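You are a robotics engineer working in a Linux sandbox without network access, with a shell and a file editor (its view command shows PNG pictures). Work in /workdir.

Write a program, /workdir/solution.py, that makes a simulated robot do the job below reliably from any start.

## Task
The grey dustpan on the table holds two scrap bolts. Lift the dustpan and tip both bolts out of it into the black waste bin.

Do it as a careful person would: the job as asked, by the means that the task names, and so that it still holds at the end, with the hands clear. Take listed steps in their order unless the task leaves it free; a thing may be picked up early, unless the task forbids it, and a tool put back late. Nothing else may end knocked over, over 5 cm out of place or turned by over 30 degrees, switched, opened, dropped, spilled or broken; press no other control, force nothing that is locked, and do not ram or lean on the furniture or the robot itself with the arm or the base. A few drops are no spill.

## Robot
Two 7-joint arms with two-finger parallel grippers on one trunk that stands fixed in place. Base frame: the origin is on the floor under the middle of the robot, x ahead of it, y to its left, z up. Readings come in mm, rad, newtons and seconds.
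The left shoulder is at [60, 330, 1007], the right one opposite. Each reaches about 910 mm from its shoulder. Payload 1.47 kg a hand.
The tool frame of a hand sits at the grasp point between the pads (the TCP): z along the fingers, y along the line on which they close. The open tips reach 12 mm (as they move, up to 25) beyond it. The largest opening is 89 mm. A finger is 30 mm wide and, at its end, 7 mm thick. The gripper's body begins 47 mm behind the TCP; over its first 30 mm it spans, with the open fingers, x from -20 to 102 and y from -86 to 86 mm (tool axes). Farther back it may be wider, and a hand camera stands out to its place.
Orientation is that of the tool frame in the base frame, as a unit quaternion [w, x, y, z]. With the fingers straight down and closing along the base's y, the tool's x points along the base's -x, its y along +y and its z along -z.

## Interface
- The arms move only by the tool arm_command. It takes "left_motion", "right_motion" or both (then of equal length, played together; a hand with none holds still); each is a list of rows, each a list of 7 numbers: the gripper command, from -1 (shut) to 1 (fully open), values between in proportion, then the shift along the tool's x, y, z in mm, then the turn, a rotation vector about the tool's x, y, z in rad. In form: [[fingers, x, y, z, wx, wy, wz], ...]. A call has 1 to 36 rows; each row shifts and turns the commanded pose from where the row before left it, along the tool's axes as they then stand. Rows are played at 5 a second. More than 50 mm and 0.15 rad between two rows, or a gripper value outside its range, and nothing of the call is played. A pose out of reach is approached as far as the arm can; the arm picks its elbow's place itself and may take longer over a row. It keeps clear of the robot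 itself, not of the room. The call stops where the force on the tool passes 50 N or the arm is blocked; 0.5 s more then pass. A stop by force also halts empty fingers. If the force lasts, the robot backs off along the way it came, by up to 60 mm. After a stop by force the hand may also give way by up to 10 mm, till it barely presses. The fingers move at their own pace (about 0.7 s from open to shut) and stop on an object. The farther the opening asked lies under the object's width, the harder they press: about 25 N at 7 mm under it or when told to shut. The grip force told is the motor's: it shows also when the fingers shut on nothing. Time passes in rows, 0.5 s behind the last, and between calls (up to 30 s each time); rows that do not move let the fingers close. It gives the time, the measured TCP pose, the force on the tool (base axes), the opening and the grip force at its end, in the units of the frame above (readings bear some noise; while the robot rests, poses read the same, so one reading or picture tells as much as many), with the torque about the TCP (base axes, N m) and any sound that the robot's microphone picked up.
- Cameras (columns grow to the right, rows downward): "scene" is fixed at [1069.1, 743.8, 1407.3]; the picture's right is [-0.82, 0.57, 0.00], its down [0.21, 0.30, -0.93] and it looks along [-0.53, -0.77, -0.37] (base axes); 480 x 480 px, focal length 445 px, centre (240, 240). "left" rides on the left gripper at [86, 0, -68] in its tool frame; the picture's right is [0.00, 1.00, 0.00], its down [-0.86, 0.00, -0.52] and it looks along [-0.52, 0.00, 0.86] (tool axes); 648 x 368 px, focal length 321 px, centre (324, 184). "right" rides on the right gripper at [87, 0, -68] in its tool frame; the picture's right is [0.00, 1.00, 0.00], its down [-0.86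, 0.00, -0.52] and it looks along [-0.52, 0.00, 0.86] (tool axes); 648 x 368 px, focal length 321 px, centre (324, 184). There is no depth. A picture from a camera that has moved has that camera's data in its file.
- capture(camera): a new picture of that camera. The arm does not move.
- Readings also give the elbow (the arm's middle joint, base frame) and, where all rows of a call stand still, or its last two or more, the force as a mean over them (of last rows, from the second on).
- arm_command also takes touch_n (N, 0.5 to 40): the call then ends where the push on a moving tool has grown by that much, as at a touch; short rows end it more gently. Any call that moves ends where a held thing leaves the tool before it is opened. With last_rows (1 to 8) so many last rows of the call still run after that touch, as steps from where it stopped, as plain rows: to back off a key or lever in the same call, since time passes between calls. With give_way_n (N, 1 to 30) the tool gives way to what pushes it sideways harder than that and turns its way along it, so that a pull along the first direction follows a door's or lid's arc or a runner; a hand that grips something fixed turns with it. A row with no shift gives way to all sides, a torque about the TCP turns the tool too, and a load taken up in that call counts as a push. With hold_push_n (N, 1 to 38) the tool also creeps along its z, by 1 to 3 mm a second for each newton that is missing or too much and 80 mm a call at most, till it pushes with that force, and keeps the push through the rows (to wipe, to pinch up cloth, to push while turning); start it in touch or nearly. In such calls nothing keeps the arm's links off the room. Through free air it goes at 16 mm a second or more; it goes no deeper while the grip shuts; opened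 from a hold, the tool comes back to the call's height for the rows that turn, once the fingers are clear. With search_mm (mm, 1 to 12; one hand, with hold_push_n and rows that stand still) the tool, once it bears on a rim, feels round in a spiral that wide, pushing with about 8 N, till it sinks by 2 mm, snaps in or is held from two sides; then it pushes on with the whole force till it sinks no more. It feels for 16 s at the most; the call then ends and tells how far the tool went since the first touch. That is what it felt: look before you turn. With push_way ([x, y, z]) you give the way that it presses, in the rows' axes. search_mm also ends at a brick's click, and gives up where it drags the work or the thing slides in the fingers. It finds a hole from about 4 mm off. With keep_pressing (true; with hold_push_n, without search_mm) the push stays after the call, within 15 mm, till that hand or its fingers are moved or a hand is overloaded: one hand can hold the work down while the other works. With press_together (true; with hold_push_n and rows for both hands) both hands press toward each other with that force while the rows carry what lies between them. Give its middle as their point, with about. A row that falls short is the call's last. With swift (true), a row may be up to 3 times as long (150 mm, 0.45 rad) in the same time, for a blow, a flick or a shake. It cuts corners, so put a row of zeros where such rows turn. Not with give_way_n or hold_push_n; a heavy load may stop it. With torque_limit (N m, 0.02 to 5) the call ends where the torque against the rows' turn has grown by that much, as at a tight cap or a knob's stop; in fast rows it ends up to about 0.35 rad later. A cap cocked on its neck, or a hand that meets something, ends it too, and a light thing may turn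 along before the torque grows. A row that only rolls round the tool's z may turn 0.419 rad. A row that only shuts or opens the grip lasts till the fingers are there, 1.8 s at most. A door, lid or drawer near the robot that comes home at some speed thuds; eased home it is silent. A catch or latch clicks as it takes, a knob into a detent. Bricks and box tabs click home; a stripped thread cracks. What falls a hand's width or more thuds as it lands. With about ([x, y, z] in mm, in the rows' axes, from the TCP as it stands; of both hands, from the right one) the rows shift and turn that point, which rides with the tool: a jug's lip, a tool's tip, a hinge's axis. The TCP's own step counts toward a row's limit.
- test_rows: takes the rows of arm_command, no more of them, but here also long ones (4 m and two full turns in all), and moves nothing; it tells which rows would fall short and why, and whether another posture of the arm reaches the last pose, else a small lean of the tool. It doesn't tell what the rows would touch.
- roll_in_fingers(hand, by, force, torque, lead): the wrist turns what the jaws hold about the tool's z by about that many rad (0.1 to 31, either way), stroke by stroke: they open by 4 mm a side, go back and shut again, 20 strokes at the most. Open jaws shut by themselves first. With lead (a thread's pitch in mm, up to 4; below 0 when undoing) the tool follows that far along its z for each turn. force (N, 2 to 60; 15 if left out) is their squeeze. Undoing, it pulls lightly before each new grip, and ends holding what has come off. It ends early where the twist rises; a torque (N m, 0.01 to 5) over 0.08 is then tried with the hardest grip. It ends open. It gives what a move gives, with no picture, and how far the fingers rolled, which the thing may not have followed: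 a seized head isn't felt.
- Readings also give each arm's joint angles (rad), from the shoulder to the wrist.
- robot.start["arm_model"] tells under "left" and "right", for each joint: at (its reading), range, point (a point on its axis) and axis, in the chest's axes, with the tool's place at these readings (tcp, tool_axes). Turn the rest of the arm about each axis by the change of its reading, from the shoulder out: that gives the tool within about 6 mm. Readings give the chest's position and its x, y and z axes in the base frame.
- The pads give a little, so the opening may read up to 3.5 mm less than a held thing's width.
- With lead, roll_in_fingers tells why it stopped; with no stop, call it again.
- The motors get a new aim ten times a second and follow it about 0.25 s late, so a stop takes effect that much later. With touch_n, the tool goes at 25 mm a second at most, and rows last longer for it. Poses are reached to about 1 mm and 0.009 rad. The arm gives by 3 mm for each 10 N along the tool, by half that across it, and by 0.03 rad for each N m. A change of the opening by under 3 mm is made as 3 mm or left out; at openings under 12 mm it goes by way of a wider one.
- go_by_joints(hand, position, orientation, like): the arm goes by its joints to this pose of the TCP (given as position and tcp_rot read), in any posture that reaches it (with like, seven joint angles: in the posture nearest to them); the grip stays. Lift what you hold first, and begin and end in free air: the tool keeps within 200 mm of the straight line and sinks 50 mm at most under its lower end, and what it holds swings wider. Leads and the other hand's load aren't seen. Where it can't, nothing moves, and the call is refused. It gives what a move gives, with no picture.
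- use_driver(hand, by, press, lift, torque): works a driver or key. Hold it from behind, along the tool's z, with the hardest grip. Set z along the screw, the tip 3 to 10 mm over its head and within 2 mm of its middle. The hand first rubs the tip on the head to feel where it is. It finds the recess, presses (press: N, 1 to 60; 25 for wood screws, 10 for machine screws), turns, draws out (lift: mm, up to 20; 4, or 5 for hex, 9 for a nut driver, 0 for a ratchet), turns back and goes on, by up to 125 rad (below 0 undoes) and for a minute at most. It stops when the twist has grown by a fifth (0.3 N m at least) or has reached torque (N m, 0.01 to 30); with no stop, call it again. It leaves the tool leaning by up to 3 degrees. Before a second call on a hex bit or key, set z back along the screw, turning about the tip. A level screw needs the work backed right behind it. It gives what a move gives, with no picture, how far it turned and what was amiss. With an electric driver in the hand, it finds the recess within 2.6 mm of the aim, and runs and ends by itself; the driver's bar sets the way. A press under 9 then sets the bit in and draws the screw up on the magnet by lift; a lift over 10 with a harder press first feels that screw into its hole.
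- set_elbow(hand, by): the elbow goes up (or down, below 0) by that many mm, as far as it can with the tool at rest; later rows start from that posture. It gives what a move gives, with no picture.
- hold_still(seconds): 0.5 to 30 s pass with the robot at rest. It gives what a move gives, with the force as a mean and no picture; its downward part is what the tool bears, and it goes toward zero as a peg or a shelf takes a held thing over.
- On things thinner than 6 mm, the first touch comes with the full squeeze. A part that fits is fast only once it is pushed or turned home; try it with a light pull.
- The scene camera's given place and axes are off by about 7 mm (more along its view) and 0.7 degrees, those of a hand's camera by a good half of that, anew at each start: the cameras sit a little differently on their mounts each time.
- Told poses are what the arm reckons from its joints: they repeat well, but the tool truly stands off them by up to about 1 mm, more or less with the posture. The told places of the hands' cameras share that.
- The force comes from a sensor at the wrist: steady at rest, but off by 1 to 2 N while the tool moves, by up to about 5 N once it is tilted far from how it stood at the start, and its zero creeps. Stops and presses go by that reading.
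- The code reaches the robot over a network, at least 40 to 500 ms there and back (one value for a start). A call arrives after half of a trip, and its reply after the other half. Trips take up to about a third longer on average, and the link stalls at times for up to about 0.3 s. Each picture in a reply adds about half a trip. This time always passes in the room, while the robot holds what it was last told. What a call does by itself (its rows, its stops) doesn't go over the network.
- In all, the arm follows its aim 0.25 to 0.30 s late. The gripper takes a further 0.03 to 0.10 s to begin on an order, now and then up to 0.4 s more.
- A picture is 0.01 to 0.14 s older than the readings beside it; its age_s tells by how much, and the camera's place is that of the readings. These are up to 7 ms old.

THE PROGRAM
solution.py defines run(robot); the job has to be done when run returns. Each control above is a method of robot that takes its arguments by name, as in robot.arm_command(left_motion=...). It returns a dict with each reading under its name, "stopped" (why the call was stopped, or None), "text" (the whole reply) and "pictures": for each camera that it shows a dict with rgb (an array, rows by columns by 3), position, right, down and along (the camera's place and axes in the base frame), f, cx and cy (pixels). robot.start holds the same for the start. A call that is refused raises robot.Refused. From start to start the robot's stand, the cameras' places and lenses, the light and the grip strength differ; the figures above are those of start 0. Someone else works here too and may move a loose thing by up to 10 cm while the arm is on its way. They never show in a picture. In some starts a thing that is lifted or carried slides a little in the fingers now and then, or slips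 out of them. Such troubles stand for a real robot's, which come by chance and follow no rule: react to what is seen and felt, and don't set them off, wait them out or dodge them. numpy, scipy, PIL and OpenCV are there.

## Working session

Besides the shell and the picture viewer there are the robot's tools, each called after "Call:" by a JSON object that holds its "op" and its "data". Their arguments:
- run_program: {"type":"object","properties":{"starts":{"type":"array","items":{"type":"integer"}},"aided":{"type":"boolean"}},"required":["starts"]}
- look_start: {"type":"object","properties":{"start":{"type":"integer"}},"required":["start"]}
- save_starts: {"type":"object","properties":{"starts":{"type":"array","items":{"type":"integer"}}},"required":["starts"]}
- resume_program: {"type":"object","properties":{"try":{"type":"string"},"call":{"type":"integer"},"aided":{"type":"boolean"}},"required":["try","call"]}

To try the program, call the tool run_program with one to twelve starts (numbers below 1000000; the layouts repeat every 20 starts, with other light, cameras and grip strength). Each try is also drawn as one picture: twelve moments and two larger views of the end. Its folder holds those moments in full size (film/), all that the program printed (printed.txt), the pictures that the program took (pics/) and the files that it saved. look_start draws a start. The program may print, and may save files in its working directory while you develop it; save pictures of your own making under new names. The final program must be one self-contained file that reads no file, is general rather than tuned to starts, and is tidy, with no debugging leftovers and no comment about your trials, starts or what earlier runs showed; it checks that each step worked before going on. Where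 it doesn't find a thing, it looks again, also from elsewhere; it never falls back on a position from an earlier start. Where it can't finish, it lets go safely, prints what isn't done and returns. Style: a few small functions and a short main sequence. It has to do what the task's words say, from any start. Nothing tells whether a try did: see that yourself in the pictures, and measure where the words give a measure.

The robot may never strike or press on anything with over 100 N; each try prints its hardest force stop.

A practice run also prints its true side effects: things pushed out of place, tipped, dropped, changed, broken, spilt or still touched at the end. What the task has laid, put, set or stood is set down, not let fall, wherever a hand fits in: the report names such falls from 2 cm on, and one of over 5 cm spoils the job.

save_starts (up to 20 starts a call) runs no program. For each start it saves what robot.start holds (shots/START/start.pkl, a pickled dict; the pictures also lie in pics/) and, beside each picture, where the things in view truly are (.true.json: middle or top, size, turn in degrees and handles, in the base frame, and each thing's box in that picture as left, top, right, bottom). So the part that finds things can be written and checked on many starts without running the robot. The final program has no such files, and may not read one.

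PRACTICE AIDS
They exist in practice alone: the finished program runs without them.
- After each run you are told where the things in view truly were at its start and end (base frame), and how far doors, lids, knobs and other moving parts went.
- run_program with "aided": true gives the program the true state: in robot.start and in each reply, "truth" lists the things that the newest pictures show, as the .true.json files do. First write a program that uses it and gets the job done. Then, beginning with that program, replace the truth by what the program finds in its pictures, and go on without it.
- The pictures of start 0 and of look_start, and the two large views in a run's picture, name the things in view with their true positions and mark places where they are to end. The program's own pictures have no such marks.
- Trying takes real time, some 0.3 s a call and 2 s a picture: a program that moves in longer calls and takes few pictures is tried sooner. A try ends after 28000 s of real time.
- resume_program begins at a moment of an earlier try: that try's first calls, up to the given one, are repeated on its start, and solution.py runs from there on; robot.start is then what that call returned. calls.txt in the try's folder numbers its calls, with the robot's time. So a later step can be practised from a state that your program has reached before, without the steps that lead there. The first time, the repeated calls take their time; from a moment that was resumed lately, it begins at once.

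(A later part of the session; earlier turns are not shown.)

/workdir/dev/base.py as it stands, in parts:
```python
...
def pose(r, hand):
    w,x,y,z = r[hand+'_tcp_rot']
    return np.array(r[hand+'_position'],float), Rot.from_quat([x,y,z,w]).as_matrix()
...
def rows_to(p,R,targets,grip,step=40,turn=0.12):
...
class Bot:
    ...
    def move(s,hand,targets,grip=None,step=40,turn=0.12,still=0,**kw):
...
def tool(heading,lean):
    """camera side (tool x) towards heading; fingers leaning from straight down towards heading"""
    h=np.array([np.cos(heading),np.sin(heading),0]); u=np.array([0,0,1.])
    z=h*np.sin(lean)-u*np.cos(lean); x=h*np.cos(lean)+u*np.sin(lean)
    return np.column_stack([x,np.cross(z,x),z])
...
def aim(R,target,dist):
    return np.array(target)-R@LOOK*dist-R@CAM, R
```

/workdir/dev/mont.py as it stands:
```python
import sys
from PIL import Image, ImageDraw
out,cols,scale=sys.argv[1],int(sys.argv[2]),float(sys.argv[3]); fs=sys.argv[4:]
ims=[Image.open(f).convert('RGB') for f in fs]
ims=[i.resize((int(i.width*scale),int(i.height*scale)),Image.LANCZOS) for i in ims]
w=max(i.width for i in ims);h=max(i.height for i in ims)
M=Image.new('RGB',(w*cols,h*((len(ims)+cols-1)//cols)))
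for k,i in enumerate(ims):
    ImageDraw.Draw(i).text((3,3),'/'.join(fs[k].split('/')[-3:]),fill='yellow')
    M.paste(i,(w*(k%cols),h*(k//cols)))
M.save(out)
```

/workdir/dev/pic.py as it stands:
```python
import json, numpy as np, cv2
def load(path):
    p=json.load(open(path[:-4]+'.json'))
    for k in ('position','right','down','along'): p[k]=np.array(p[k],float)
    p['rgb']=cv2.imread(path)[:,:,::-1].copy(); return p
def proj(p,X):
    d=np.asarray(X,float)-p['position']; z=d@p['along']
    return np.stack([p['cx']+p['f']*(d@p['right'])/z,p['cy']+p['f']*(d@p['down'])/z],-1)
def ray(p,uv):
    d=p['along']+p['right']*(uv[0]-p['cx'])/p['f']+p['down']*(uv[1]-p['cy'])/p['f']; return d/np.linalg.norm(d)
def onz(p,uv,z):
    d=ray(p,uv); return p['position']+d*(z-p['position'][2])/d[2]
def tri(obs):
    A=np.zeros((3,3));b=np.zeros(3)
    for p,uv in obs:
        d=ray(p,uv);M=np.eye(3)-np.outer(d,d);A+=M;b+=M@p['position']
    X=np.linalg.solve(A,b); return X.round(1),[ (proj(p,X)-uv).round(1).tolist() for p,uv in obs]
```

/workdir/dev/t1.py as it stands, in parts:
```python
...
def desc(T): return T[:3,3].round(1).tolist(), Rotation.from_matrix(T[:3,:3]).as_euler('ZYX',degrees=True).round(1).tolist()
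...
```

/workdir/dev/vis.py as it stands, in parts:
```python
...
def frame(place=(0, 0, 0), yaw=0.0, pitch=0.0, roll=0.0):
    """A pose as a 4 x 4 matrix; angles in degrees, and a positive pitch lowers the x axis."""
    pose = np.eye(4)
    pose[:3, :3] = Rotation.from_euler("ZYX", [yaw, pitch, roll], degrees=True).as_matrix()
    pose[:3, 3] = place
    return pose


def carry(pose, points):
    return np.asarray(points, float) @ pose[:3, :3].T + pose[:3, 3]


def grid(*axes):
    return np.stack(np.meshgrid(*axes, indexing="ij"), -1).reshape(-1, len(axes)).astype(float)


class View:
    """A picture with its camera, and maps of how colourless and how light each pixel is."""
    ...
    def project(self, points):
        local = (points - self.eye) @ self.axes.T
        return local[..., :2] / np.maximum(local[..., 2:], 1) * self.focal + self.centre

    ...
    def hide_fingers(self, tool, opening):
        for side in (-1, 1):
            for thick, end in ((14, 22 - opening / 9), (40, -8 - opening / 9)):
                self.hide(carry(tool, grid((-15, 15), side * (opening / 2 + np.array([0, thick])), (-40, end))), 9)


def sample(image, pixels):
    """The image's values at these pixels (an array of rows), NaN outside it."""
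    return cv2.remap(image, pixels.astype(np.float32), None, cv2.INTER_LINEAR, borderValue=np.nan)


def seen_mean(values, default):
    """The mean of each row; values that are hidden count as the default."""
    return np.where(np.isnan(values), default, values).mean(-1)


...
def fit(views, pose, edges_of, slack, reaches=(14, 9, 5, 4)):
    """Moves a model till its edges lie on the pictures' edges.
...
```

```bash
cd /workdir; grep -rn "test_rows" dev/*.py runs/*/solution.py | cut -c1-200 | head; cat > dev/t2.py <<'E'
import sys,json,glob,time; sys.path.insert(0,'dev')
from vis import *
from pic import load
GRIP=frame((-145,-121,34),180,-45,180)
def views(run):
    J=json.load(open(run+'/truth.json')); fs=sorted(glob.glob(run+'/pics/*_right.png'))[1:]
    out=[];prev=None
    for j in J:
        if j['tag']=='see right':
            T=np.eye(4);T[:3,3]=j['p'];T[:3,:3]=j['R']; out.append((prev,fs[len(out)],T,j['truth']))
        elif not j['tag'].startswith('see'): prev=j['tag']
    return out
def detail(view):
    d=cv2.GaussianBlur(view.light,(0,0),1.5)-cv2.GaussianBlur(view.light,(0,0),6)
    return np.tanh(d/0.04)
PATCH=np.vstack([grid(np.arange(-200,-135,4),np.arange(-105,-5,1),[3]),grid(np.arange(-215,-198,1),np.arange(-112,-35,1),[49])])
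def slide(v0,P0,v1,P1):
    ref=sample(detail(v0),v0.project(carry(P0,PATCH))[None])[0]
    keep=np.flatnonzero(np.abs(ref)>.4)[::3]; pts,ref=PATCH[keep],ref[keep]
    img=detail(v1)
    best=np.array([0,-8,4.])
    for span,n in (((12,12,8),(9,13,9)),((3,2,2),(7,5,5))):
        c=best+grid(*[np.linspace(-s,s,k) for s,k in zip(span,n)])
        a=np.radians(c[:,2:]); rel=pts-GRIP[:3,3]
        q=np.stack([rel[:,0]*np.cos(a)+rel[:,2]*np.sin(a)+c[:,:1],rel[:,1]+0*a,rel[:,2]*np.cos(a)-rel[:,0]*np.sin(a)+c[:,1:2]],-1)+GRIP[:3,3]
        sc=seen_mean(sample(img,v1.project(carry(P1,q)))*ref,0)/np.mean(ref**2)
        best=c[sc.argmax()]
    return best,sc.max(),len(pts)
if __name__=='__main__':
  for s in (2,3,5,10,11,12,13,14,15,16,17,18):
    for tag,f,T,tr in views(f'runs/008_start{s}'):
        P=T@np.linalg.inv(GRIP)
        if tag=='shut': v0,P0=View(load(f)),P; t0=[t for t in tr if t['name']=='dustpan'][0]; r0=carry(np.linalg.inv(P),t0['centre'])
        if tag in('lift','rise','back','tip'):
            t=time.time(); b,sc,n=slide(v0,P0,View(load(f)),P); t=time.time()-t
            d=[t for t in tr if t['name']=='dustpan'][0]
            est=carry(frame(GRIP[:3,3]+[b[0],0,b[1]],0,b[2]),r0-GRIP[:3,3])-r0
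            pit=Rotation.from_matrix(P[:3,:3]).as_euler('ZYX',degrees=True)[1]
            print(s,tag,b.round(1),round(sc,2),n,'| centre est',est.round(0)[[0,2]],'true',(carry(np.linalg.inv(P),d['centre'])-r0).round(0)[[0,2]],'tilt est',round(pit+b[2]),'true',d['tilt'],round(t,2))
E
python dev/t2.py
```

```text
2 lift [-1. -2.  1.] 0.92 646 | centre est [-1. -2.] true [-1. -1.] tilt est 1 true 1 0.18
2 rise [  8. -18.  -3.] 0.16 646 | centre est [  8. -19.] true [ -72. -220.] tilt est -6 true 0 0.13
3 lift [0. 0. 0.] 0.91 638 | centre est [0. 0.] true [-1. -1.] tilt est 0 true 1 0.11
3 rise [ 0. -7.  4.] 0.72 638 | centre est [-0. -5.] true [-1. -6.] tilt est 0 true 1 0.11
3 tip [  5. -17.  12.] 0.53 638 | centre est [  5. -12.] true [ 6. -3.] tilt est 100 true 94 0.11
3 back [  8. -14.   5.] 0.57 638 | centre est [  8. -12.] true [  8. -12.] tilt est 5 true 6 0.11
5 lift [ -1. -22.  -1.] 0.91 642 | centre est [ -1. -22.] true [ -0. -21.] tilt est -1 true 0 0.11
5 lift [1. 1. 0.] 0.93 635 | centre est [1. 1.] true [1. 0.] tilt est 0 true 1 0.15
5 rise [ 1. -6.  4.] 0.74 635 | centre est [ 1. -4.] true [ 1. -5.] tilt est 0 true 1 0.12
5 tip [ 4. -2.  2.] 0.52 635 | centre est [ 4. -1.] true [ 4. -4.] tilt est 90 true 97 0.11
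5 back [  6. -10.   5.] 0.58 635 | centre est [ 6. -8.] true [ 6. -9.] tilt est 5 true 5 0.11
10 lift [1. 0. 0.] 0.92 658 | centre est [1. 0.] true [ 0. -2.] tilt est 0 true 1 0.12
10 rise [-1. -2.  0.] 0.88 658 | centre est [-1. -2.] true [-0. -2.] tilt est -4 true 4 0.12
10 tip [ -2. -10.  10.] 0.59 658 | centre est [-2. -5.] true [ 2. -0.] tilt est 98 true 92 0.13
10 back [-1. -2.  0.] 0.82 658 | centre est [-1. -2.] true [-0. -2.] tilt est 0 true 1 0.13
11 lift [ 0. -1.  1.] 0.86 639 | centre est [-0. -1.] true [-1. -2.] tilt est 1 true 1 0.13
11 rise [-1. -1.  0.] 0.86 639 | centre est [-1. -1.] true [-0. -1.] tilt est -4 true 3 0.17
11 tip [ 1. -2.  4.] 0.54 639 | centre est [ 1. -0.] true [1. 0.] tilt est 92 true 92 0.13
11 back [-1. -2.  1.] 0.8 639 | centre est [-1. -2.] true [-1. -2.] tilt est 1 true 1 0.14
12 lift [ 0. -2.  1.] 0.93 660 | centre est [-0. -2.] true [ 0. -2.] tilt est 1 true 1 0.12
12 rise [ 0.  0. -1.] 0.93 660 | centre est [ 0. -0.] true [-1. -1.] tilt est -5 true 4 0.12
12 tip [ -4. -12.  11.] 0.6 660 | centre est [-4. -7.] true [1. 0.] tilt est 99 true 92 0.11
12 back [  3. -12.   7.] 0.72 660 | centre est [ 3. -9.] true [ 4. -8.] tilt est 7 true 4 0.12
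13 lift [ 0. -1.  1.] 0.96 663 | centre est [-0. -1.] true [-1. -1.] tilt est 1 true 1 0.12
13 rise [ 0. -1.  1.] 0.92 663 | centre est [-0. -1.] true [-1. -0.] tilt est -3 true 4 0.12
13 tip [1. 0. 1.] 0.6 663 | centre est [1. 0.] true [2. 2.] tilt est 89 true 92 0.15
13 back [ 0.  0. -1.] 0.87 663 | centre est [ 0. -0.] true [-1. -1.] tilt est -1 true 1 0.12
14 lift [ 0. -2.  1.] 0.91 662 | centre est [-0. -2.] true [-1. -3.] tilt est 1 true 1 0.13
14 rise [2. 2. 2.] 0.84 662 | centre est [2. 3.] true [1. 0.] tilt est -2 true 4 0.14
14 tip [ 0. -6.  8.] 0.58 662 | centre est [ 0. -2.] true [ 2. -0.] tilt est 96 true 92 0.12
14 back [-2. -6.  4.] 0.79 662 | centre est [-2. -4.] true [-1. -3.] tilt est 4 true 1 0.12
15 lift [ 0. -1.  1.] 0.91 665 | centre est [-0. -1.] true [-1. -1.] tilt est 1 true 1 0.17
15 rise [-2. -9.  5.] 0.7 665 | centre est [-2. -7.] true [-2. -8.] tilt est 1 true 1 0.12
15 tip [ 1. -3.  1.] 0.61 665 | centre est [ 1. -3.] true [-2. -5.] tilt est 89 true 95 0.13
15 back [ -1. -16.   7.] 0.67 665 | centre est [ -1. -13.] true [ -1. -14.] tilt est 7 true 6 0.12
16 lift [-1. -1.  1.] 0.88 685 | centre est [-1. -1.] true [-0. -1.] tilt est 1 true 1 0.12
16 rise [-2. -6.  4.] 0.75 685 | centre est [-2. -4.] true [-1. -2.] tilt est 0 true 4 0.12
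16 tip [-3. -9.  9.] 0.62 685 | centre est [-3. -5.] true [0. 2.] tilt est 97 true 92 0.12
16 back [ 1. -8.  4.] 0.72 685 | centre est [ 1. -6.] true [ 2. -6.] tilt est 5 true 1 0.11
17 lift [ 0. -1.  1.] 0.94 645 | centre est [-0. -1.] true [-1. -2.] tilt est 1 true 1 0.17
17 rise [ 0. -1.  1.] 0.92 645 | centre est [-0. -1.] true [-0. -0.] tilt est -3 true 4 0.12
17 tip [ 0. -6.  9.] 0.65 645 | centre est [ 0. -2.] true [ 3. -1.] tilt est 97 true 92 0.11
17 back [ 0. -3.  0.] 0.86 645 | centre est [ 0. -3.] true [-1. -3.] tilt est 1 true 1 0.12
18 lift [ 0. -1.  0.] 0.94 656 | centre est [ 0. -1.] true [-0. -1.] tilt est 0 true 1 0.12
18 rise [  9. -16.   2.] 0.26 656 | centre est [  9. -15.] true [ -30. -115.] tilt est 0 true 0 0.12
```

```bash
cd /workdir; cat > dev/t3.py <<'E'
import sys; sys.path.insert(0,'dev')
from t2 import *
PIV=np.array([-185,0,20.])
def slide(v0,P0,v1,P1):
    ref=sample(detail(v0),v0.project(carry(P0,PATCH))[None])[0]
    keep=np.flatnonzero(np.abs(ref)>.4)[::3]; pts,ref=PATCH[keep],ref[keep]
    img=detail(v1)
    best=np.array([0,-8,4.])
    for span in ((12,15,8),(3,4,6),(1,1.5,3)):
        scores=[]
        sh=best[:2]+grid(np.linspace(-span[0],span[0],9),np.linspace(-span[1],span[1],11))
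        cands=[]
        for pitch in best[2]+np.linspace(-span[2],span[2],7):
            q=carry(frame(PIV,pitch=pitch),pts-PIV)+np.insert(sh,1,0,axis=1)[:,None]
            scores.append(seen_mean(sample(img,v1.project(carry(P1,q)))*ref,0)/np.mean(ref**2)); cands.append(np.insert(sh,2,pitch,axis=1))
        sc=np.concatenate(scores); best=np.vstack(cands)[sc.argmax()]
    return frame(PIV+[best[0],0,best[1]],pitch=best[2])@frame(-PIV),best,sc.max()
for s in (2,3,5,10,11,12,13,14,15,16,17,18):
    for tag,f,T,tr in views(f'runs/008_start{s}'):
        P=T@np.linalg.inv(GRIP)
        if tag=='shut': v0,P0=View(load(f)),P; t0=[t for t in tr if t['name']=='dustpan'][0]; r0=carry(np.linalg.inv(P),t0['centre'])
        if tag in('rise','back'):
            t=time.time(); M,b,sc=slide(v0,P0,View(load(f)),P); t=time.time()-t
            d=[t for t in tr if t['name']=='dustpan'][0]
            est=carry(M,r0)-r0
            pit=Rotation.from_matrix(P[:3,:3]).as_euler('ZYX',degrees=True)[1]
            print(s,tag,b.round(1),round(sc,2),'| centre est',est.round(0)[[0,2]],'true',(carry(np.linalg.inv(P),d['centre'])-r0).round(0)[[0,2]],'tilt est',round(pit+b[2],1),'true',d['tilt'],round(t,2))
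E
python dev/t3.py
```

```text
2 rise [ 11.5 -19.9  -4. ] 0.17 | centre est [ 11. -19.] true [ -72. -220.] tilt est -7.2 true 0 0.18
3 rise [-0.5 -4.5  4. ] 0.74 | centre est [ 0. -6.] true [-1. -6.] tilt est 0.1 true 1 0.15
3 back [  6.  -11.    7.7] 0.63 | centre est [  8. -13.] true [  8. -12.] tilt est 8.1 true 6 0.14
5 rise [ 0.2 -2.8  4. ] 0.75 | centre est [ 1. -4.] true [ 1. -5.] tilt est -0.3 true 1 0.14
5 back [ 4.2 -6.7  6.3] 0.58 | centre est [ 6. -8.] true [ 6. -9.] tilt est 6.5 true 5 0.13
10 rise [-0.5 -1.5 -0.3] 0.91 | centre est [-1. -1.] true [-0. -2.] tilt est -4.3 true 4 0.19
10 back [-0.8 -2.   0.7] 0.85 | centre est [-1. -2.] true [-0. -2.] tilt est 1.0 true 1 0.18
11 rise [-0.8 -1.2 -0.3] 0.87 | centre est [-1. -1.] true [-0. -1.] tilt est -4.3 true 3 0.13
11 back [-0.8 -0.9  0.7] 0.82 | centre est [-1. -1.] true [-1. -2.] tilt est 0.9 true 1 0.13
12 rise [-0.2 -0.6 -0.3] 0.96 | centre est [-0. -1.] true [-1. -1.] tilt est -4.1 true 4 0.17
12 back [ 2.2 -6.6  6.3] 0.72 | centre est [ 4. -8.] true [ 4. -8.] tilt est 6.8 true 4 0.15
13 rise [-0.8 -0.3  0.7] 0.94 | centre est [-1. -0.] true [-1. -0.] tilt est -3.4 true 4 0.18
13 back [-0.5 -1.2  0.3] 0.87 | centre est [-0. -1.] true [-1. -1.] tilt est 0.2 true 1 0.18
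14 rise [2.  3.4 0.7] 0.86 | centre est [2. 3.] true [1. 0.] tilt est -3.5 true 4 0.17
14 back [-1.2 -1.7  1. ] 0.84 | centre est [-1. -2.] true [-1. -3.] tilt est 1.0 true 1 0.17
15 rise [-3.  -5.2  5. ] 0.71 | centre est [-2. -6.] true [-2. -8.] tilt est 1.0 true 1 0.19
15 back [ -3.  -11.2   8.3] 0.68 | centre est [ -1. -13.] true [ -1. -14.] tilt est 8.5 true 6 0.17
16 rise [-1.  -1.4 -0.3] 0.9 | centre est [-1. -1.] true [-1. -2.] tilt est -4.1 true 4 0.14
16 back [ 1.2 -4.2  1. ] 0.78 | centre est [ 1. -4.] true [ 2. -6.] tilt est 1.5 true 1 0.17
17 rise [0.2 0.2 0.3] 0.95 | centre est [0. 0.] true [-0. -0.] tilt est -3.4 true 4 0.17
17 back [-0.8 -3.3  0.7] 0.88 | centre est [-1. -3.] true [-1. -3.] tilt est 1.2 true 1 0.14
18 rise [  5.8 -15.3   6.3] 0.28 | centre est [  7. -17.] true [ -30. -115.] tilt est 3.9 true 0 0.17
```

```bash
cd /workdir; cat > dev/t4.py <<'E'
import sys; sys.path.insert(0,'dev')
from t2 import *
from t1 import desc
tiles=[];bins=[]
for s in (2,3,5,10,11,12,13,14,15,16,17,18):
    for tag,f,T,tr in views(f'runs/008_start{s}'):
        d={t['name']:t for t in tr}
        if tag in('high','pre','up'):
            yaw=d['dustpan']['yaw']; c=d['dustpan']['centre']; P=frame([c[0],c[1],770],yaw)@frame([171.5,0,0])
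            pic=load(f); v=View(pic); v.hide_fingers(T,35.7)
            F,q=fit([v],P@frame([8,-9,0],3),pan_edges,(30,30,0,10,0,0))
            print(s,tag,desc(np.linalg.inv(P)@F),round(q,2))
            if tag=='high':
                g=grid(np.arange(-225,10),np.arange(-130,130),[8]); px=v.project(carry(F,g)).reshape(235,260,2)
                tiles.append(cv2.remap(pic['rgb'],px.astype(np.float32),None,cv2.INTER_LINEAR))
        if tag=='look':
            c=d['waste bin']['centre']; pic=load(f); v=View(pic)
            g=grid(np.arange(-130,130),np.arange(-130,130),[12])+[c[0],c[1],770]; px=v.project(g).reshape(260,260,2)
            bins.append(cv2.remap(pic['rgb'],px.astype(np.float32),None,cv2.INTER_LINEAR))
bins+=[bins[0]*0]*(12-len(bins))
im=np.vstack([np.hstack(tiles[:6]),np.hstack(tiles[6:]),np.hstack(bins[:6]),np.hstack(bins[6:])]); cv2.imwrite('view/m.png',im[:,:,::-1])
E
python dev/t4.py
```

```text
2 high ([-3.2, 0.4, 0.0], [0.6, 0.0, 0.0]) 0.88
2 pre ([-2.8, -7.0, 0.0], [0.1, 0.0, 0.0]) 0.66
3 high ([-3.1, -0.7, 0.0], [0.1, 0.0, 0.0]) 0.94
3 pre ([-2.2, -4.1, 0.0], [-0.1, 0.0, 0.0]) 0.73
3 up ([-4.0, -0.1, 0.0], [0.5, 0.0, 0.0]) 0.94
5 high ([0.9, -5.1, 0.0], [0.6, 0.0, 0.0]) 0.92
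5 pre ([0.1, -5.4, 0.0], [0.2, 0.0, 0.0]) 0.81
5 pre ([-0.7, -5.1, 0.0], [0.3, 0.0, 0.0]) 0.81
5 up ([1.6, -4.0, 0.0], [0.9, 0.0, 0.0]) 0.94
10 high ([-3.3, 1.6, 0.0], [0.5, 0.0, 0.0]) 0.93
10 pre ([-0.9, -25.9, 0.0], [0.4, 0.0, 0.0]) 0.46
10 up ([-2.7, -15.9, 0.0], [0.5, 0.0, 0.0]) 0.55
11 high ([3.9, 0.5, 0.0], [0.4, 0.0, 0.0]) 0.94
11 pre ([4.9, -28.2, 0.0], [-0.1, 0.0, 0.0]) 0.42
11 up ([3.9, 1.5, 0.0], [0.9, 0.0, 0.0]) 0.95
12 high ([-0.4, 1.3, 0.0], [0.6, 0.0, 0.0]) 0.94
12 pre ([-0.3, -1.1, 0.0], [0.6, 0.0, 0.0]) 0.81
12 up ([0.1, 1.5, 0.0], [1.0, 0.0, 0.0]) 0.94
13 high ([-2.4, 6.9, 0.0], [0.6, 0.0, 0.0]) 0.83
13 pre ([-0.9, -26.3, 0.0], [0.0, 0.0, 0.0]) 0.43
13 up ([-0.7, -16.0, 0.0], [0.6, 0.0, 0.0]) 0.53
14 high ([2.3, 2.5, 0.0], [0.3, 0.0, 0.0]) 0.93
14 pre ([2.5, -27.7, 0.0], [-0.2, 0.0, 0.0]) 0.43
14 up ([1.4, -24.5, 0.0], [-0.1, 0.0, 0.0]) 0.52
15 high ([0.0, -4.0, 0.0], [0.4, 0.0, 0.0]) 0.72
15 pre ([-1.6, -9.2, 0.0], [0.5, 0.0, 0.0]) 0.68
15 up ([-2.4, 3.9, 0.0], [2.3, 0.0, 0.0]) 0.62
16 high ([1.6, -4.7, 0.0], [0.2, 0.0, 0.0]) 0.93
16 pre ([0.6, -0.9, 0.0], [1.3, 0.0, 0.0]) 0.71
16 up ([0.4, -6.4, 0.0], [-0.2, 0.0, 0.0]) 0.74
17 high ([-0.3, -18.7, 0.0], [0.2, 0.0, 0.0]) 0.54
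17 pre ([0.8, -27.9, 0.0], [0.1, 0.0, 0.0]) 0.45
17 up ([-0.6, -19.5, 0.0], [-0.1, 0.0, 0.0]) 0.54
18 high ([-2.2, -3.3, 0.0], [-0.0, 0.0, 0.0]) 0.96
18 pre ([-1.2, -9.1, 0.0], [-0.2, 0.0, 0.0]) 0.32
```

View /workdir/view/m.png

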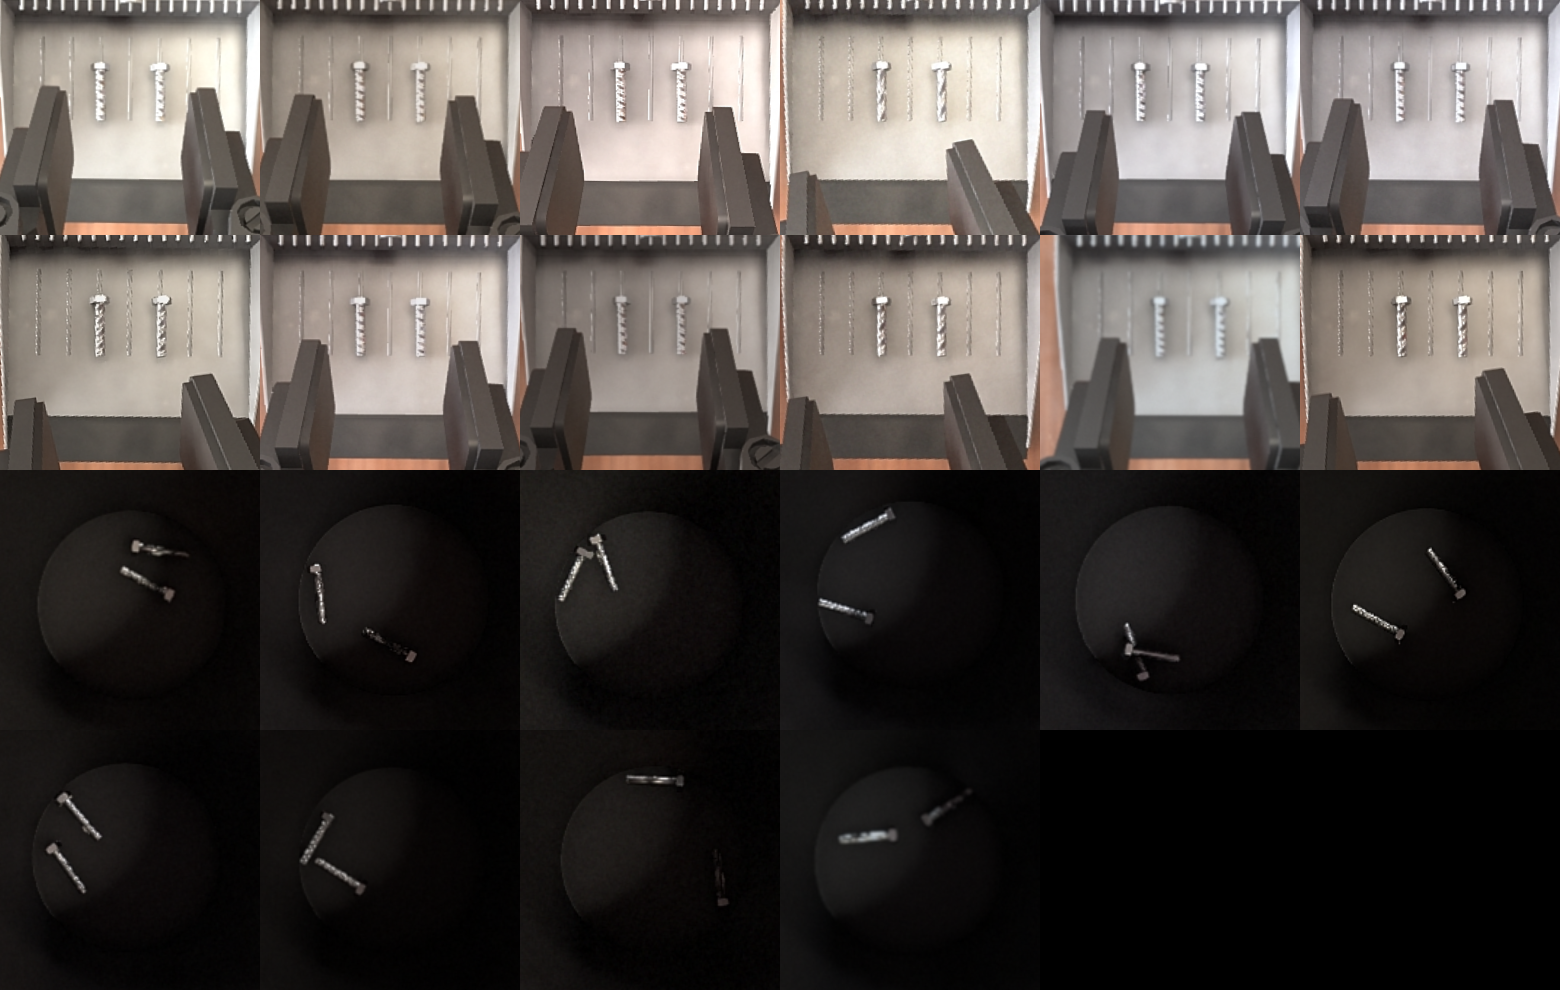

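```bash
cd /workdir; cat > dev/t5.py <<'E'
import sys; sys.path.insert(0,'dev')
from t2 import *
tiles=[]
for s,want in ((10,'pre'),(11,'pre'),(17,'high'),(18,'pre'),(15,'high')):
    for tag,f,T,tr in views(f'runs/008_start{s}'):
        if tag==want:
            pic=load(f); v=View(pic)
            tiles.append(cv2.resize(np.hstack([pic['rgb'],np.repeat((v.grey*255).astype(np.uint8)[...,None],3,2)]),None,fx=.6,fy=.6))
tiles.append(tiles[0]*0)
cv2.imwrite('view/m.png',np.hstack([np.vstack(tiles[:3]),np.vstack(tiles[3:])])[:,:,::-1])
E
python dev/t5.py
```

```text
(no output)
```

View /workdir/view/m.png

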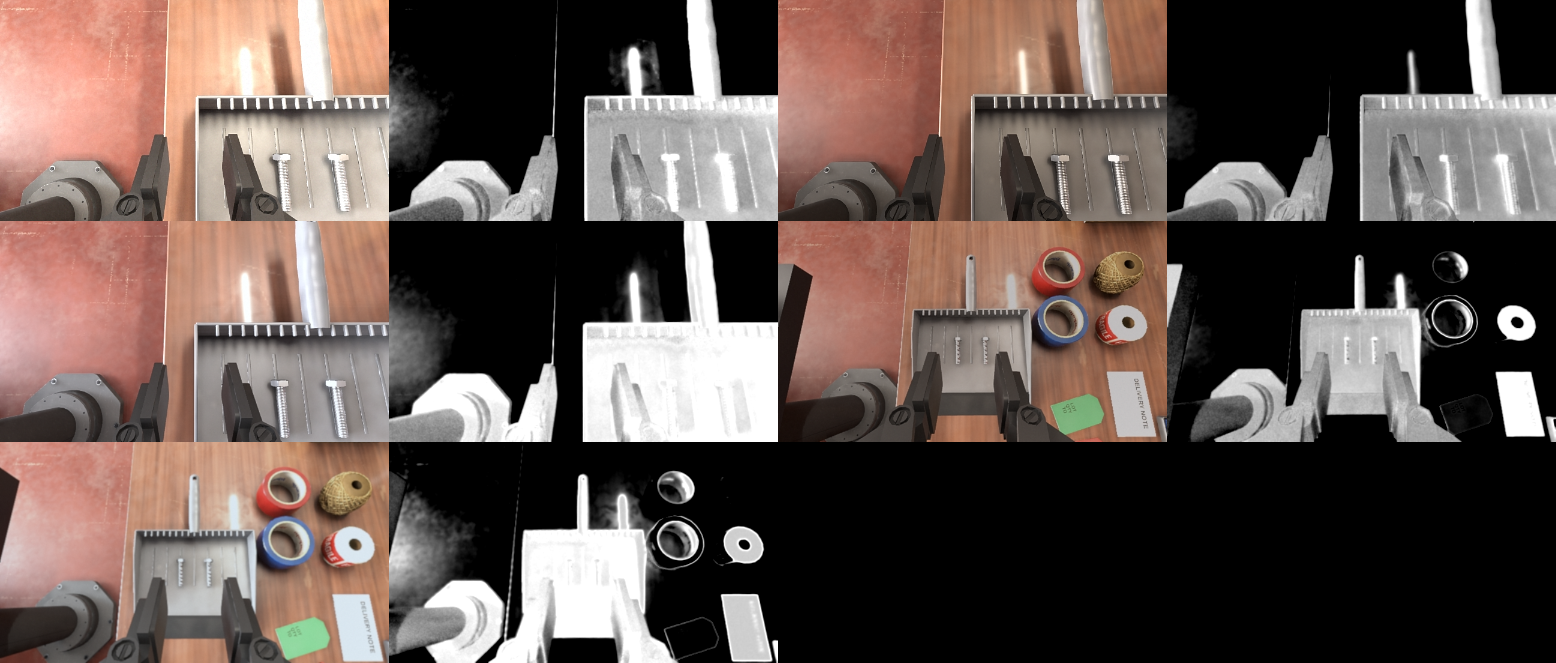

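```bash
cd /workdir; python - <<'E'
import pickle
S=pickle.load(open('shots/0/start.pkl','rb'))
print(S.keys())
for h in('left','right'):
    m=S['arm_model'][h]; print(h,str(m)[:1100])
E
cat > dev/e8.py <<'E'
D=np.radians
def run(robot):
    b=Bot(robot)
    def test(hand,targets):
        rows=rows_to(*pose(b.r,hand),targets,1.0,4000,3.2)
        return robot.test_rows(**{hand+'_motion':rows})
    b.move('left',[(np.array([450,600,1300.]),tool(D(-70),D(78)))])
    b.move('right',[aim(tool(D(40),D(42)),[690,194,780],470)]); robot.capture(camera='right')
    for y in (231,331):
        r=test('right',[(np.array([569,y,884.]),tool(D(90),D(45))),(np.array([569,y,804.]),tool(D(90),D(45)))]); print({k:v for k,v in r.items()})
    b.move('right',[(np.array([450,-600,1300.]),tool(D(70),D(78)))]); robot.capture(camera='right')
    b.move('left',[aim(tool(D(-10),D(42)),[690,194,780],470)]); robot.capture(camera='left')
    for x,y in ((569,231),(569,331),(669,331),(469,331),(569,131)):
      for lean in (15,45):
        r=test('left',[(np.array([x,y,884.]),tool(D(90),D(lean))),(np.array([x,y,804.]),tool(D(90),D(lean)))]); print(x,y,lean,r['text'][:200])
    b.move('left',[(np.array([569,231,884.]),tool(D(90),D(15)))]); robot.capture(camera='left')
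E
cat dev/base.py dev/e8.py > solution.py
```

```text
dict_keys(['stopped', 'text', 't', 'left_position', 'left_tcp_rot', 'left_force', 'left_wrist_torque', 'left_grip_width', 'left_gripper_force', 'left_joint angles', 'left_elbow', 'right_position', 'right_tcp_rot', 'right_force', 'right_wrist_torque', 'right_grip_width', 'right_gripper_force', 'right_joint angles', 'right_elbow', 'chest position', 'chest axes', 'pictures', 'arm_model'])
left {'at': [0.80983, -0.20333, -0.09093, 1.09676, -0.02391, 2.24746, -2.43543], 'range': [[-3.05433, 3.05433], [-2.02458, 2.05949], [-3.05433, 3.05433], [-0.05236, 3.15905], [-3.05433, 3.05433], [-1.65806, 3.10669], [-3.05433, 3.05433]], 'point': [[60.0, 330.0, 0.0], [60.0, 330.0, 0.0], [19.2, 372.9, 287.0], [58.0, 339.1, 297.5], [225.4, 198.6, 572.4], [225.4, 198.6, 572.4], [283.3, 149.4, 475.4]], 'axis': [[0.0, 0.0, -1.0], [0.7242, 0.6896, 0.0], [0.1393, -0.1463, -0.9794], [0.6599, 0.7511, -0.0183], [-0.5933, 0.506, -0.6261], [0.6487, 0.761, 0.0003], [-0.0001, -0.0003, 1.0]], 'slides': [False, False, False, False, False, False, False], 'tcp': [283.3, 149.4, 325.6], 'tool_axes': [[-1.0, -0.0003, -0.0001], [-0.0003, 1.0, 0.0003], [0.0001, 0.0003, -1.0]]}
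right {'at': [0.74054, -0.14102, 0.0178, 1.16972, 0.00244, 2.11272, -2.38185], 'range': [[-3.05433, 3.05433], [-2.02458, 2.05949], [-3.05433, 3.05433], [-0.05236, 3.15905], [-3.05433, 3.05433], [-1.65806, 3.10669], [-3.05433, 3.05433]], 'point': [[60.0, -330.0, 0.0], [60.0, -330.0, 0.0], [29.6, -357.8, 290.1], [67.3, -322.0, 297.5], [250.9, -147.3, 540.5], [250.9, -147.3, 540.5], [306.1, -95.0, 443.5]], 'axis': [[0.0, 0.0, 1.0], [-0.6747, 0.7381, 0.0], [-0.1037, -0.0948, 0.9901], [-0.6876, 0.7261, -0.0025], [0.6211, 0.59, 0.5159], [-0.6885, 0.7252, -0.0005], [0.0004, -0.0003, -1.0]], 'slides': [False, False, False, False, False, False, False], 'tcp': [306.1, -95.1, 293.7], 'tool_axes': [[-1.0, 0.0004, -0.0003], [0.0004, 1.0, -0.0003], [0.0004, -0.0003, -1.0]]}
```

Call:
{"op": "run_program", "data": {"starts": [10], "aided": true}}

```text
start 10: the program ran to its end; ended at 26 s after 21 calls; force stops 0; side effects: none; picture: runs/009_start10/film.png
truly, at the start (base frame, mm): dustpan middle [690.0, 258.0, 802.0], turned -90.0 degrees; waste bin middle [755.0, -186.0, 906.0], turned -90.0 degrees; bolt middle [720.0, 220.0, 782.0], turned -90.0 degrees; bolt middle [660.0, 220.0, 782.0], turned -90.0 degrees
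truly, at the end (base frame, mm): dustpan middle [690.0, 258.0, 802.0], turned -90.0 degrees; waste bin middle [755.0, -186.0, 906.0], turned -90.0 degrees; bolt middle [720.0, 220.0, 782.0], turned -90.0 degrees; bolt middle [660.0, 220.0, 782.0], turned -90.0 degrees; tape roll middle [880.0, 280.0, 794.0], turned -90.0 degrees; tape roll middle [890.0, 400.0, 794.0], turned -90.0 degrees; fibre tag middle [910.0, 90.0, 771.0], turned -74.0 degrees
5] T [0.16, 0.0, 0.57] w 88.9 0.0 q [-0.73, 0.634, -0.801, 0.899, 1.908, 2.566, -1.566] []
right t 9.8 at [ 607.4  125.6 1133.1] err [-0.6  0.4 -0.4] 0.002 F [-0.9, 0.1, 0.1] T [0.0, -0.08, -0.09] w 88.9 0.1 q [0.719, 0.311, -0.03, 1.492, 0.019, 0.607, -0.014] []
{'stopped': None, 'text': 'every row is in reach', 'every row is in reach': '', 'truth': [{'name': 'dustpan', 'centre': [690.0, 258.0, 802.0], 'size': [343.0, 245.0, 64.0], 'yaw': -90.0, 'tilt': 0, 'foot_top_z': [770.0, 834.0], 'handles': [[690.0, 376.0, 819.0]]}, {'name': 'waste bin', 'centre': [755.0, -186.0, 906.0], 'size': [240.0, 240.0, 270.0], 'yaw': -90.0, 'tilt': 0, 'foot_top_z': [770.0, 1042.0]}, {'name': 'bolt', 'centre': [720.0, 220.0, 782.0], 'size': [58.0, 20.0, 17.0], 'yaw': -90.0, 'tilt': 0, 'foot_top_z': [773.0, 791.0]}, {'name': 'bolt', 'centre': [660.0, 220.0, 782.0], 'size': [58.0, 20.0, 17.0], 'yaw': -90.0, 'tilt': 0, 'foot_top_z': [773.0, 791.0]}], 'pictures': {}}
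{'stopped': None, 'text': 'every row is in reach', 'every row is in reach': '', 'truth': [{'name': 'dustpan', 'centre': [690.0, 258.0, 802.0], 'size': [343.0, 245.0, 64.0], 'yaw': -90.0, 'tilt': 0, 'foot_top_z': [770.0, 834.0], 'handles': [[690.0, 376.0, 819.0]]}, {'name': 'waste bin', 'centre': [755.0, -186.0, 906.0], 'size': [240.0, 240.0, 270.0], 'yaw': -90.0, 'tilt': 0, 'foot_top_z': [770.0, 1042.0]}, {'name': 'bolt', 'centre': [720.0, 220.0, 782.0], 'size': [58.0, 20.0, 17.0], 'yaw': -90.0, 'tilt': 0, 'foot_top_z': [773.0, 791.0]}, {'name': 'bolt', 'centre': [660.0, 220.0, 782.0], 'size': [58.0, 20.0, 17.0], 'yaw': -90.0, 'tilt': 0, 'foot_top_z': [773.0, 791.0]}], 'pictures': {}}
right t 15.3 at [ 453.  -600.4 1299.6] err [ 3.  -0.4 -0.4] 0.004 F [-0.5, 0.5, 0.0] T [0.02, 0.0, -0.14] w 88.9 0.0 q [1.501, -0.829, -1.808, 0.93, 0.611, 1.963, -1.365] []
left t 19.1 at [ 584.1  211.9 1134. ] err [-0.5 -0.7  0.5] 0.006 F [-1.5, -0.4, 0.4] T [0.06, -0.14, 0.08] w 88.9 0.0 q [-0.169, -0.311, 0.363, 2.183, 0.169, 0.52, -0.072] []
569 231 15 every row is in reach
569 231 45 every row is in reach
569 331 15 every row is in reach
569 331 45 every row is in reach
669 331 15 every row is in reach
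669 331 45 every row is in reach
469 331 15 every row is in reach
469 331 45 every row is in reach
569 131 15 every row is in reach
569 131 45 every row is in reach
left t 25.3 at [569.3 231.2 883.8] err [ 0.3  0.2 -0.2] 0.006 F [0.4, -0.4, 0.1] T [0.05, 0.05, 0.0] w 88.9 0.0 q [-0.442, 0.433, 0.834, 1.873, -0.621, 1.155, 2.248] []
```

```bash
cd /workdir; python dev/mont.py view/m.png 2 0.9 $(ls runs/009_start10/pics/*.png | grep -v 000_)
```

```text
(no output)
```

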